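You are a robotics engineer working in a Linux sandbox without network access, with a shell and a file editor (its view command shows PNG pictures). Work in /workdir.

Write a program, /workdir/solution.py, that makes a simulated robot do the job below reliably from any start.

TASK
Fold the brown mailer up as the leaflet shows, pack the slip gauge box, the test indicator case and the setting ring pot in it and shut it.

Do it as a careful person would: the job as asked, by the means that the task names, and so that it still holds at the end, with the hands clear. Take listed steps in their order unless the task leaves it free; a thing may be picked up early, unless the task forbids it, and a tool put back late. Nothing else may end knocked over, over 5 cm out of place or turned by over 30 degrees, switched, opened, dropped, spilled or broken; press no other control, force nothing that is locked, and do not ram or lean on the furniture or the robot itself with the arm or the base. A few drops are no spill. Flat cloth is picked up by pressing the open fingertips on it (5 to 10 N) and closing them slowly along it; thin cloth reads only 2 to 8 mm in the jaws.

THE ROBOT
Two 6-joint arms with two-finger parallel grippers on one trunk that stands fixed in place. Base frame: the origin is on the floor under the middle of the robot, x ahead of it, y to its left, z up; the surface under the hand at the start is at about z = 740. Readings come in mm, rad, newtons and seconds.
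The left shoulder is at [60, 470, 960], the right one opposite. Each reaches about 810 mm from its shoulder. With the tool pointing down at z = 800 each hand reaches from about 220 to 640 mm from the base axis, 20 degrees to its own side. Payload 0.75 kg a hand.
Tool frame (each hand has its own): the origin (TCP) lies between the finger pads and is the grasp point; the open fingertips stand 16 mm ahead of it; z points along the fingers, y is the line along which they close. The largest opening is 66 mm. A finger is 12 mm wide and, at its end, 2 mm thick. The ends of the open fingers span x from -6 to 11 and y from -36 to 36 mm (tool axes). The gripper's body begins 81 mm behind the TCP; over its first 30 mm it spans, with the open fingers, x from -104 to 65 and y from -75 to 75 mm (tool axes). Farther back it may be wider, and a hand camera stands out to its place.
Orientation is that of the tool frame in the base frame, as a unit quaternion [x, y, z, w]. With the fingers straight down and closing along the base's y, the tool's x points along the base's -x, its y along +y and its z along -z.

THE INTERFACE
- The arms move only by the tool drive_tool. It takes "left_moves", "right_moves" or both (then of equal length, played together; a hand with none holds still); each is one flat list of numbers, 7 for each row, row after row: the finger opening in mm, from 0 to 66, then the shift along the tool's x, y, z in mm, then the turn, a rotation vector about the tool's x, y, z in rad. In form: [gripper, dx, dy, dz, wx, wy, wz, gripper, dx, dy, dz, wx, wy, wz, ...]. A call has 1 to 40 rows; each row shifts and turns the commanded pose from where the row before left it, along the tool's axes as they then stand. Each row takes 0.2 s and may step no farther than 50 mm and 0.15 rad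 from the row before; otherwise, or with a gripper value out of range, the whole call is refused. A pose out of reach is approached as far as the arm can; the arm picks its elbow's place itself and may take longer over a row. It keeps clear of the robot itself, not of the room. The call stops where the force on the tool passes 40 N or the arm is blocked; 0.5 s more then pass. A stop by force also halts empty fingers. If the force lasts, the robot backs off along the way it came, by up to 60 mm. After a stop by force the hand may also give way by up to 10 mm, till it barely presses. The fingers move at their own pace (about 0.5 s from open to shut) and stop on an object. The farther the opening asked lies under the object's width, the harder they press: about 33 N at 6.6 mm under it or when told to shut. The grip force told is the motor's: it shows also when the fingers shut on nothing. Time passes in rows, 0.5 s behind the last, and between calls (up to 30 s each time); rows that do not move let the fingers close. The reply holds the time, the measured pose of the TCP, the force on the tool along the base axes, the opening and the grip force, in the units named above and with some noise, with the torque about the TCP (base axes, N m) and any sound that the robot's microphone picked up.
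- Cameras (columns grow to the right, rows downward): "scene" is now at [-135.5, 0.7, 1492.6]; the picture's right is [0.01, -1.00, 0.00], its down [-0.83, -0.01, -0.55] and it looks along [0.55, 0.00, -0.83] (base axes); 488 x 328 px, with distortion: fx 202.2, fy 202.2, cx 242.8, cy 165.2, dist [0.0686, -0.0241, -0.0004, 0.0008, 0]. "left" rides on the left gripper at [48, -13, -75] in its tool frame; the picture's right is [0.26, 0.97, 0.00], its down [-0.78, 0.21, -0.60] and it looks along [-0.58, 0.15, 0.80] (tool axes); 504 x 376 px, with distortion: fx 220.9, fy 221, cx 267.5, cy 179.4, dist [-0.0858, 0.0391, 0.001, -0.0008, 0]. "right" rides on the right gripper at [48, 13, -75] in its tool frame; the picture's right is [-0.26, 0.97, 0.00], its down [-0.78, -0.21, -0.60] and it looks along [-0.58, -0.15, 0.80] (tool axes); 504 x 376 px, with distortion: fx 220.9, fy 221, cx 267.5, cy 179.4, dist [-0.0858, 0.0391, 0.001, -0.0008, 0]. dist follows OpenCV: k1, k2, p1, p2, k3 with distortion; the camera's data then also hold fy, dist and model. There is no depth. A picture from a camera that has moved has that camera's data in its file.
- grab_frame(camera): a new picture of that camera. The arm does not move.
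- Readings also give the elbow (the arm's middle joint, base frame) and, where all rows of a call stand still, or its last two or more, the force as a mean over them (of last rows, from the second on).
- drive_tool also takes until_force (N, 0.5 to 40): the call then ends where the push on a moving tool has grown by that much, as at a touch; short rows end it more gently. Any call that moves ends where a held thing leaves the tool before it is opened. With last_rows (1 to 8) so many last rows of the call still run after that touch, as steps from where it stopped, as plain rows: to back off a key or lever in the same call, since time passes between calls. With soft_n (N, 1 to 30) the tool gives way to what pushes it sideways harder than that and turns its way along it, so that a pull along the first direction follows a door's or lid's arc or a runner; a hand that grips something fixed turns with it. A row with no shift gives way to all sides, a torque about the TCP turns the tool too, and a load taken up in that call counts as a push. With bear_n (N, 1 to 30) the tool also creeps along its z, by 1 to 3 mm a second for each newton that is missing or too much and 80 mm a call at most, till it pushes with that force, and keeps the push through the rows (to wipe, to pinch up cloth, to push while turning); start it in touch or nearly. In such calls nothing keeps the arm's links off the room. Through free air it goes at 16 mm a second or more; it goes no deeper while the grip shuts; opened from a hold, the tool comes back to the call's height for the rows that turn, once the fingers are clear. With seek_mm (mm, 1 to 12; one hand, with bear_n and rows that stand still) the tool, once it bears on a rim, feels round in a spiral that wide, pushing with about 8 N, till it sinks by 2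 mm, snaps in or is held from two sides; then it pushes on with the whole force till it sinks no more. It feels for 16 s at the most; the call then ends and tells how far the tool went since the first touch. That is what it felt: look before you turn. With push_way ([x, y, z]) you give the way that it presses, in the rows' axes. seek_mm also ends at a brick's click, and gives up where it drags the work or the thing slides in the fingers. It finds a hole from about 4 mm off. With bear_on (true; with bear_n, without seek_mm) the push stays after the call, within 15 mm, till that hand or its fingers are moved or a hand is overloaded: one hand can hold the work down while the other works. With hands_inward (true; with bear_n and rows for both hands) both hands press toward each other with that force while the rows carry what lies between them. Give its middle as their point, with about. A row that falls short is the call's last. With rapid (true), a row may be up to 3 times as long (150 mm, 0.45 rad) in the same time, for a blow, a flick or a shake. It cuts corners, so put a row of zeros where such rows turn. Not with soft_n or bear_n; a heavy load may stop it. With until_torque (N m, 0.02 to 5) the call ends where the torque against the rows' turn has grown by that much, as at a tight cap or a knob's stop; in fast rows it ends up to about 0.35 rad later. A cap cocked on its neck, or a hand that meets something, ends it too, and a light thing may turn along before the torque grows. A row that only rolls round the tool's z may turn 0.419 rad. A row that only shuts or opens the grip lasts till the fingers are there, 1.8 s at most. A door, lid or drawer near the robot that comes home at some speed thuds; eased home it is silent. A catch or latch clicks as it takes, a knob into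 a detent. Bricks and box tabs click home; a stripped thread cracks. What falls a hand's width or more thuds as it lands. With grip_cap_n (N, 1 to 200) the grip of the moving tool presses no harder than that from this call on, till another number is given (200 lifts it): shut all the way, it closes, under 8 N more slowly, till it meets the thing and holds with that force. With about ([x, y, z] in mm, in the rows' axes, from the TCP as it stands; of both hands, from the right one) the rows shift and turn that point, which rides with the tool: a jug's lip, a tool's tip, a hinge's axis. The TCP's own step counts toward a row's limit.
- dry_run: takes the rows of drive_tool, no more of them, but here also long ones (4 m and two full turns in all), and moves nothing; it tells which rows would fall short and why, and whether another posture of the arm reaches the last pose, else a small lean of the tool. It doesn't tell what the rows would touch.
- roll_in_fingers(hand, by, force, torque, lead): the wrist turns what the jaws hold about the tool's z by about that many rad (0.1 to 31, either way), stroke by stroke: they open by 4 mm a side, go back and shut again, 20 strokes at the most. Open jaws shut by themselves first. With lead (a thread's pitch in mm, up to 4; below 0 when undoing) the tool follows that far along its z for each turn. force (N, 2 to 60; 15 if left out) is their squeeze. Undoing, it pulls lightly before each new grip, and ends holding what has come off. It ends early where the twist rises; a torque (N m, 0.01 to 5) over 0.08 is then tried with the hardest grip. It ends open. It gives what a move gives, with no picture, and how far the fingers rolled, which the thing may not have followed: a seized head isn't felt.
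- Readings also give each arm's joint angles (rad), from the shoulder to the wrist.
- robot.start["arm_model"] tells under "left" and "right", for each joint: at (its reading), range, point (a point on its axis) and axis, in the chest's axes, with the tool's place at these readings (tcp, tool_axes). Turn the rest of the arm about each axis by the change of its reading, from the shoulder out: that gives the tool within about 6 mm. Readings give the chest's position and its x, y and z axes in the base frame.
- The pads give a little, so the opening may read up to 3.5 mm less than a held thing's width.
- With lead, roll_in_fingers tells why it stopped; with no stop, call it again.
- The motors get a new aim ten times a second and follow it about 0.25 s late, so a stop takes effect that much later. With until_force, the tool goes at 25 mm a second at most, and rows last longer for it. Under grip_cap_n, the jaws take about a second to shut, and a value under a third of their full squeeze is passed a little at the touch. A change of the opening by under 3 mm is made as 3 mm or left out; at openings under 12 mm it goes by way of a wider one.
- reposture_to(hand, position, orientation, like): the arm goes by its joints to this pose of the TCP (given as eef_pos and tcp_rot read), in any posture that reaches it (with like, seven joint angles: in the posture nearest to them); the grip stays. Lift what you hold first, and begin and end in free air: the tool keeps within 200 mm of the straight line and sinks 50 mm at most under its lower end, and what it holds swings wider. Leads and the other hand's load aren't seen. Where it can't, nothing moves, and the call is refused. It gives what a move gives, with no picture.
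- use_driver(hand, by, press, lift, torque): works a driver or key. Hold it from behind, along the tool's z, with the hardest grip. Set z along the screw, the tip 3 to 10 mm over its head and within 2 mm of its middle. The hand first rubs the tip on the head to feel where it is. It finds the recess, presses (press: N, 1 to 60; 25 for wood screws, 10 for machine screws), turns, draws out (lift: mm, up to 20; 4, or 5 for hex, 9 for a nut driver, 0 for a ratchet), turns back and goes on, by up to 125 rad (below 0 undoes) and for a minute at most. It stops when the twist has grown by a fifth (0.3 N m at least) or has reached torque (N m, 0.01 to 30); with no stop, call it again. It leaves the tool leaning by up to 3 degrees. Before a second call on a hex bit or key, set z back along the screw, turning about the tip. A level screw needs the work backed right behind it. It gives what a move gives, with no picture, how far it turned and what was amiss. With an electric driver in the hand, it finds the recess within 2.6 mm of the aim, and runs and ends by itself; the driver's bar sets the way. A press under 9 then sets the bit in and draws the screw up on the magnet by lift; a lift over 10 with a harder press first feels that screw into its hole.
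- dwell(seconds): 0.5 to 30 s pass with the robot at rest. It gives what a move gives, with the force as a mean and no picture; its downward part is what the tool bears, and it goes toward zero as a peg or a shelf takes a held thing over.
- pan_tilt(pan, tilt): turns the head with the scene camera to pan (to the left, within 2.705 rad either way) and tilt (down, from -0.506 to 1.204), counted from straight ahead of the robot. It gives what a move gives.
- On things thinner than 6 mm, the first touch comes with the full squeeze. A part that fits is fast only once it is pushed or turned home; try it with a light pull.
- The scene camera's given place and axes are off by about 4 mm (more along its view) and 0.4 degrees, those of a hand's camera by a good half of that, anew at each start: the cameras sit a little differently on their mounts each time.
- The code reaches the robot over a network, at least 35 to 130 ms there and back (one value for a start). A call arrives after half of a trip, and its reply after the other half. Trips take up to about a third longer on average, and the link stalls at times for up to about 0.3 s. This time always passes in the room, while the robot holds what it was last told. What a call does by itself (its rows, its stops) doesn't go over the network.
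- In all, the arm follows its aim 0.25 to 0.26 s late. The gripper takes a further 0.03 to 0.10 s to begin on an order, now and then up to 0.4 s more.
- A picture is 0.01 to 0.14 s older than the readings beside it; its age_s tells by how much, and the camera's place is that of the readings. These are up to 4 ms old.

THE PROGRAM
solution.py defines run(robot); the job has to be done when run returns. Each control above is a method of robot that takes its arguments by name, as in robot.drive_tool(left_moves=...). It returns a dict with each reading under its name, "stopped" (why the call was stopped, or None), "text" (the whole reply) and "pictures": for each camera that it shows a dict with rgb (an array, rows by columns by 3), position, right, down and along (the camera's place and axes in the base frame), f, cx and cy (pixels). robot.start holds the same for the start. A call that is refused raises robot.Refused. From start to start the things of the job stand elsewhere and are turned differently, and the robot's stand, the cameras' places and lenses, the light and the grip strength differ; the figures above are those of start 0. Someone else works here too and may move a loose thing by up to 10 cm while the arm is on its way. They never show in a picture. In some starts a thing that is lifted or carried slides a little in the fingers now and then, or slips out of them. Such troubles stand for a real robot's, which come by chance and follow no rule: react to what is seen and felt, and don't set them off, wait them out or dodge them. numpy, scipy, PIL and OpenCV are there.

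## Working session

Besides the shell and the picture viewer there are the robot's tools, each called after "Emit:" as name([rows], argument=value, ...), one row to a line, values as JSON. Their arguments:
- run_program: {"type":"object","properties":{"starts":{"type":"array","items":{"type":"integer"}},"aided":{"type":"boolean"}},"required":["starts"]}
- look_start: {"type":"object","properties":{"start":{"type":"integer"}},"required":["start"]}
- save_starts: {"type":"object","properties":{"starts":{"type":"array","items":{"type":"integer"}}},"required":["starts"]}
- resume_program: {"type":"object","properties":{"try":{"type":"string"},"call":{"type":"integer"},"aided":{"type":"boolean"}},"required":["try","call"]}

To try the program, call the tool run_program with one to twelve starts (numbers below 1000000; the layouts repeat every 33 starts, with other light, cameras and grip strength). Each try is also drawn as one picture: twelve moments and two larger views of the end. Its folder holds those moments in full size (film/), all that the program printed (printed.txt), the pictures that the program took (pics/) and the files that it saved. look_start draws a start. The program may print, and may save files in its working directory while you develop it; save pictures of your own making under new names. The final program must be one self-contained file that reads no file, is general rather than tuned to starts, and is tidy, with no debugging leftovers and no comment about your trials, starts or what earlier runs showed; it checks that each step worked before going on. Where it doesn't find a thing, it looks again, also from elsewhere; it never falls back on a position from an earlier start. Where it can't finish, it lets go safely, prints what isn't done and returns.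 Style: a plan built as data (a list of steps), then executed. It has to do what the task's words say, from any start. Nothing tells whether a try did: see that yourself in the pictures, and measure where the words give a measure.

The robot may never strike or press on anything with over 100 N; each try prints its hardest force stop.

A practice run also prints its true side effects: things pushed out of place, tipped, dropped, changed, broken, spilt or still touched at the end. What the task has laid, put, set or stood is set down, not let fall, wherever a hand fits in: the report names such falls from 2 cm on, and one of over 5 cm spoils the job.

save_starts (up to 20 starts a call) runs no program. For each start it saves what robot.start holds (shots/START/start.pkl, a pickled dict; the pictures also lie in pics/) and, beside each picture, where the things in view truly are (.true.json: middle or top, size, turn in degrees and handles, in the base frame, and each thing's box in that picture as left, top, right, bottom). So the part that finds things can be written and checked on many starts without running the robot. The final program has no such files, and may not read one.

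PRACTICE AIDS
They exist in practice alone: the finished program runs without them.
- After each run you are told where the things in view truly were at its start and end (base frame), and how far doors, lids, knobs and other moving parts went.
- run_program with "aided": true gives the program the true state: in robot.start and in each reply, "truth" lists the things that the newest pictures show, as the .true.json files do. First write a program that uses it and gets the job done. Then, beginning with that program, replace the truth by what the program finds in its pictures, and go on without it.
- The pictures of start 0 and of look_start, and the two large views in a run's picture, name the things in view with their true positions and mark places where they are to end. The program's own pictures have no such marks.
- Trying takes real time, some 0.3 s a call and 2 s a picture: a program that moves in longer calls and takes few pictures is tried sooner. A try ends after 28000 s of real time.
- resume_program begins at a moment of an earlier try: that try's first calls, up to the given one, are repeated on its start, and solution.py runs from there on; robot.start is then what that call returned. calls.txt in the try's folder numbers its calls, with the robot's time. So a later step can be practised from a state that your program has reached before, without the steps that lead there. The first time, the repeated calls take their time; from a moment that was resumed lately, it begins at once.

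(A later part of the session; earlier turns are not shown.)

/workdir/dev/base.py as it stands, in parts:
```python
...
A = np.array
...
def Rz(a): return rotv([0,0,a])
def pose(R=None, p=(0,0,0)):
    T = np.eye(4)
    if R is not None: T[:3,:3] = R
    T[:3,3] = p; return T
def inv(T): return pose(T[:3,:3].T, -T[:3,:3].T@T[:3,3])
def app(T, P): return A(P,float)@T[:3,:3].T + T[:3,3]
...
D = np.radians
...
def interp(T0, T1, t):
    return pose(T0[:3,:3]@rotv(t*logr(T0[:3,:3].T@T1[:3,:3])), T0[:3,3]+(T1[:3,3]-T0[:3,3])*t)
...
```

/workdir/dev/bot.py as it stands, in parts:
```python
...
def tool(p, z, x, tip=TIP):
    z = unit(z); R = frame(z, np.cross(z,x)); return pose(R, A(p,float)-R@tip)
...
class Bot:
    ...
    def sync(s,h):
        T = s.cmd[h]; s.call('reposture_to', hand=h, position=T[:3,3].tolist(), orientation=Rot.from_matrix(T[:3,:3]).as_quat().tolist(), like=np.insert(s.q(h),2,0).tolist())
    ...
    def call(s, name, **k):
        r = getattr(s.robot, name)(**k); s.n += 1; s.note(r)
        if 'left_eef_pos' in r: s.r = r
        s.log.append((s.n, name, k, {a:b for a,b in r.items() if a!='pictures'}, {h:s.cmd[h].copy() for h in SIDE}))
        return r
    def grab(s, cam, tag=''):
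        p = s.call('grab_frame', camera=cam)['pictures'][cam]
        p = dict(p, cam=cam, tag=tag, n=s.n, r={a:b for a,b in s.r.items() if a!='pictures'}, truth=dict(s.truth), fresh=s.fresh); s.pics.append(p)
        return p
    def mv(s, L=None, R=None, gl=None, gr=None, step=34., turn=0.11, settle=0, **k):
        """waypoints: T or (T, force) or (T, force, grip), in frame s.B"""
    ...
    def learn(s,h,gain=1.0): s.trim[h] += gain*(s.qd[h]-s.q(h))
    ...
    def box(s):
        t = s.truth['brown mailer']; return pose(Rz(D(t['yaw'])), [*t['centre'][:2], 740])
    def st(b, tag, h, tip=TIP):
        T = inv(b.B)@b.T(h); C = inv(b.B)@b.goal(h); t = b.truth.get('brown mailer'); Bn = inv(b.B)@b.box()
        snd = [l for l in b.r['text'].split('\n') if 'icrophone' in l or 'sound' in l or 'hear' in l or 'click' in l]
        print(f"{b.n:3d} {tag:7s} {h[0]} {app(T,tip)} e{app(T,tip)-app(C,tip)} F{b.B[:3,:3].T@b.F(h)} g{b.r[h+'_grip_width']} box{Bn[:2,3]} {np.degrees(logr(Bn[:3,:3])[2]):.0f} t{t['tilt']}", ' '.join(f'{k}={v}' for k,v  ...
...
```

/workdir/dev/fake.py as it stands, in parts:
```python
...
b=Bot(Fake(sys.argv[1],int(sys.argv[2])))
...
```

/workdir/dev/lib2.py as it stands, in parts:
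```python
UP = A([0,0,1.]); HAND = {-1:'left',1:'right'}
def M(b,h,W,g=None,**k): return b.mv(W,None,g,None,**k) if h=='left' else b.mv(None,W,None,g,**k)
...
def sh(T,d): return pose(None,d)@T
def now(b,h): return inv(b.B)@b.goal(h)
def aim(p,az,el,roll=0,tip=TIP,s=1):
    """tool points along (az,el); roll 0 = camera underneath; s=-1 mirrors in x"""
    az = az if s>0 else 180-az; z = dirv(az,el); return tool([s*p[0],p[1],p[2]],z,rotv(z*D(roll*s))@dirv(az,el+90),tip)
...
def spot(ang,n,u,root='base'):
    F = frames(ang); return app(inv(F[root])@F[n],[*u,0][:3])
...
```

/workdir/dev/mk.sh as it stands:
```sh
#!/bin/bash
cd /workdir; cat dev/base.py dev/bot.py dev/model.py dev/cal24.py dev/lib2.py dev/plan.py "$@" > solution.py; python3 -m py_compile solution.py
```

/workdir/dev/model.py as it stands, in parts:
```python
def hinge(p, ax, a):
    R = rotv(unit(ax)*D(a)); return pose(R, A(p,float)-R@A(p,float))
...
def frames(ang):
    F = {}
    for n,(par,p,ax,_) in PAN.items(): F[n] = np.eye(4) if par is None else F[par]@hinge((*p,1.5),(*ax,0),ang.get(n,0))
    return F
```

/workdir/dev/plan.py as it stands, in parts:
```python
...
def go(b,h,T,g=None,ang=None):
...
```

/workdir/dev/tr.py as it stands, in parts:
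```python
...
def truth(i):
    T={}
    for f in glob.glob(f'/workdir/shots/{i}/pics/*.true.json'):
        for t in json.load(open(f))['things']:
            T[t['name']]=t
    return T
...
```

```bash
cd /workdir
cat > dev/s6.py <<'E'
def pack(b):
    h='left'
    for name,x,y,w,dep in (('setting ring pot',1,-12,42,13),('slip gauge box',49,8,42,10),('test indicator case',-47,8,46,10)):
        b.B=b.box(); t=b.truth[name]; yaw=-90 if 'pot' in name else t['yaw']; I=inv(b.B)@pose(Rz(D(yaw-90)),[*t['centre'][:2],744])
        G=lambda z: aim((0,0,21-dep+z),90,65,0); P=pose(None,(x,y,3))
        go(b,h,I@G(70),w+18); b.grab(h); t=b.truth[name]; yaw=-90 if 'pot' in name else t['yaw']; I=inv(b.B)@pose(Rz(D(yaw-90)),[*t['centre'][:2],744])
        M(b,h,I@G(20)); b.learn(h); M(b,h,I@G(0)); M(b,h,I@G(0),0,settle=4); b.st('grip',h); M(b,h,I@G(110)); b.st('lift',h); b.trim[h]*=0
        go(b,h,sh(P@G(80),[0,-20,0])); M(b,h,P@G(25)); b.learn(h); M(b,h,P@G(-1),step=8); b.st('down',h); M(b,h,P@G(0),w+5,settle=2); b.st('open',h)
        M(b,h,[P@G(15),sh(P@G(110),[0,-30,0])]); b.grab(h); b.trim[h]*=0; t=b.truth[name]; print(app(inv(b.box()),t['centre']),t['yaw'],t.get('tilt'))
def Fl(H,R,u,n,g,f=(0,0)):
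    """H: hinge frame (x along the flat flap, z toward the fold); front fingertip at (u,n)"""
    tip=A([3,np.sign(R[:,1]@H[:3,2])*g/2,16]); return pose(R,app(H,(u,0,n))-R@tip),H[:3,:3]@[f[0],0,f[1]],g
def flapframe(b,n,L=None):
    F=frames(dict(bw=b.now('back wall',89),lid=b.now('lid',0) if L is None else L))['lid']
    if n=='tuck': return F@pose(Rz(D(90)),(15,219,1.5)),F[:3,:3]@tool((0,0,0),(-np.sin(D(20)),-np.cos(D(20)),0),(1,0,0))[:3,:3]
    return F@pose(Rz(D(90-90*n)),(87*n,173,1.5)),F[:3,:3]@tool((0,0,0),(-n*np.cos(D(15)),-np.sin(D(15)),0),(0,-1,0))[:3,:3]
def fold(b,h,n,Mo):
    H,R=flapframe(b,n); I=np.interp
    def W(w):
        c,s=np.cos(D(w)),np.sin(D(w)); r=32; d=I(w,[0,45,90,150],[8,4,1.5,2]); nn=r*s-d*c
        return Fl(H,R,r*c+d*s,nn,I(w,[0,70,95],[10,nn+16,nn+4]),Mo/r*I(w,[0,15],[0,1])*A([-s,c]))
    go(b,h,Fl(H,R,75,-25,10)[0],10); M(b,h,Fl(H,R,32,-20,10)); b.st('at',h)
    for ww in ((0,15,30,45),(60,75,90),(105,120,135,150)): M(b,h,[W(w) for w in ww]); b.st(f'w{ww[-1]}',h)
    T=Fl(H,R,-30,3,0)[0]; M(b,h,T,0,settle=4); b.st('shut',h); return H,R,T
def flaps(b):
    b.B=b.box(); H,R=flapframe(b,-1); go(b,'right',aim((200,-40,200),170,65,0)); go(b,'left',Fl(H,R,75,18,36)[0],36); M(b,'left',Fl(H,R,-30,18,36)); T=Fl(H,R,-30,0,0)[0]; M(b,'left',T,0,settle=4); M(b,'left',(T,-8*UP)); b.st('hold','left')
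    H2,R2,T2=fold(b,'right','tuck',170); b.call('dwell',seconds=20); M(b,'right',[Fl(H2,R2,-30,20,26),Fl(H2,R2,-20,40,50),Fl(H2,R2,40,45,55)]); b.grab('right'); b.st('rest','right')
    H3,R3,T3=fold(b,'right',1,110); M(b,'right',(T3,-8*UP)); M(b,'left',T); M(b,'left',Fl(H,R,-30,12,24),settle=2); M(b,'left',Fl(H,R,75,12,24)); b.grab('left')
    H,R,T=fold(b,'left',-1,110); L0=b.now('lid',0); hg=lambda L: hinge(spot(dict(bw=b.now('back wall',89)),'lid',(0,109.5,1.5)),(1,0,0),L-L0)
    f=lambda L: A([0,np.interp(L,[0,12,25],[0,-2,0]),np.interp(L,[0,20,55],[-6,-4,-2])])
    for LL in ((5,15,25),(35,45,55)): b.mv([(hg(L)@T,f(L)) for L in LL],[(hg(L)@T3,f(L)) for L in LL]); b.st(f'L{LL[-1]}','left')
    b.call('dwell',seconds=20); b.mv([hg(45)@T,hg(32)@T],[hg(45)@T3,hg(32)@T3])
    b.mv(*[[(hg(32)@Fl(X,Y,u,n,g)[0],(0,0,0),g) for u,n,g in ((-30,20,26),(-20,40,48),(50,42,50))] for X,Y in ((H,R),(H3,R3))]); b.grab('left'); b.grab('right'); b.st('rest','left')
def close(b):
    b.B=b.box(); w=b.now('back wall',89); L0=b.now('lid',32); t0=b.now('tuck flap',98); I=np.interp
    def Aa(L,off=0,f=None):
        F=frames(dict(bw=w,lid=L))['lid']; return aim(app(F,(35,109.5+85,-off)),160,60,0),F[:3,2]*(I(L,[L0,60],[0,2]) if f is None else f)
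    def Bb(L,t,off=0,f=0):
        F=frames(dict(bw=w,lid=L,tuck=t))['tuck']; return aim(app(F,(-35,219+22,-off)),55,42,0),F[:3,2]*f
    go(b,'right',Aa(L0,25)[0],0); go(b,'left',Bb(60,t0,40)[0],0)
    M(b,'right',[Aa(L) for L in (L0,42,52,60)]); b.grab('left'); b.st('L60','right')
    M(b,'left',[Bb(60,t0),Bb(60,112,0,2)],step=10); b.st('guide','left')
    for L,t in ((66,112),(72,108)): b.mv(Bb(L,t,0,2),Aa(L)); b.st(f'L{L}','right')
    M(b,'left',sh(Bb(72,108)[0],[-20,-40,40])); b.st('away','left')
    for L,f in ((80,3),(86,5),(90,8),(90,14)): M(b,'right',Aa(L,0,f),settle=2); b.st(f'L{L}','right')
    M(b,'right',[Aa(90,0,0),Aa(90,80,0)]); b.grab('right'); b.grab('left'); b.call('dwell',seconds=10); b.st('end','right')
E
cat > dev/e29.py <<'E'
def main(b):
    b.sync('left'); b.sync('right'); b.grab('right'); b.grab('left'); b.B = b.box()
    for n,c,y in (('setting ring pot',(278,332),-90),('slip gauge box',(439,305),-86),('test indicator case',(356,331),-95)): b.truth.setdefault(n,dict(centre=[*c,754],yaw=y))
    go(b,'right',aim((200,-40,200),170,65,0)); pack(b); flaps(b); close(b)
E
dev/mk.sh dev/s6.py dev/e29.py; python3 dev/fake.py 051_start24 37
```

```text
Traceback (most recent call last):
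  File "/workdir/dev/fake.py", line 28, in <module>
    with contextlib.redirect_stdout(o): main(b)
                                        ~~~~^^^
  File "<string>", line 348, in main
  File "<string>", line 306, in pack
  File "<string>", line 280, in go
RuntimeError: go: unreachable left None
 24
```

```bash
cd /workdir; ls; ls dev; wc -l dev/*.py
```

```text
__pycache__
dev
pics
runs
shots
solution.py
start0
base.py
bot.py
cal24.py
coll.py
e1.py
e10.py
e11.py
e12.py
e13.py
e14.py
e15.py
e16.py
e17.py
e18.py
e19.py
e2.py
e20.py
e21.py
e22.py
e23.py
e24.py
e25.py
e26.py
e27.py
e28.py
e29.py
e3.py
e4.py
e5.py
e6.py
e7.py
e8.py
e9.py
fake.py
flat.py
lg.py
lib1.py
lib2.py
mk.sh
model.py
mont.py
plan.py
pq.sh
pr.sh
s1.py
s1a.py
s2.py
s3.py
s4.py
s5.py
s6.py
tr.py
txt.py
   66 dev/base.py
  110 dev/bot.py
    2 dev/cal24.py
   58 dev/coll.py
   19 dev/e1.py
   15 dev/e10.py
   16 dev/e11.py
    3 dev/e12.py
    8 dev/e13.py
   10 dev/e14.py
   10 dev/e15.py
   15 dev/e16.py
    7 dev/e17.py
   12 dev/e18.py
   20 dev/e19.py
   18 dev/e2.py
    3 dev/e20.py
    3 dev/e21.py
    3 dev/e22.py
    9 dev/e23.py
   10 dev/e24.py
    2 dev/e25.py
   15 dev/e26.py
    3 dev/e27.py
    3 dev/e28.py
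    4 dev/e29.py
   23 dev/e3.py
   34 dev/e4.py
   11 dev/e5.py
    9 dev/e6.py
   19 dev/e7.py
   16 dev/e8.py
   14 dev/e9.py
   30 dev/fake.py
   43 dev/flat.py
    6 dev/lg.py
   26 dev/lib1.py
   62 dev/lib2.py
   20 dev/model.py
   24 dev/mont.py
   38 dev/plan.py
   49 dev/s1.py
   13 dev/s1a.py
   14 dev/s2.py
   17 dev/s3.py
   17 dev/s4.py
   32 dev/s5.py
   46 dev/s6.py
    9 dev/tr.py
    7 dev/txt.py
 1023 total
```

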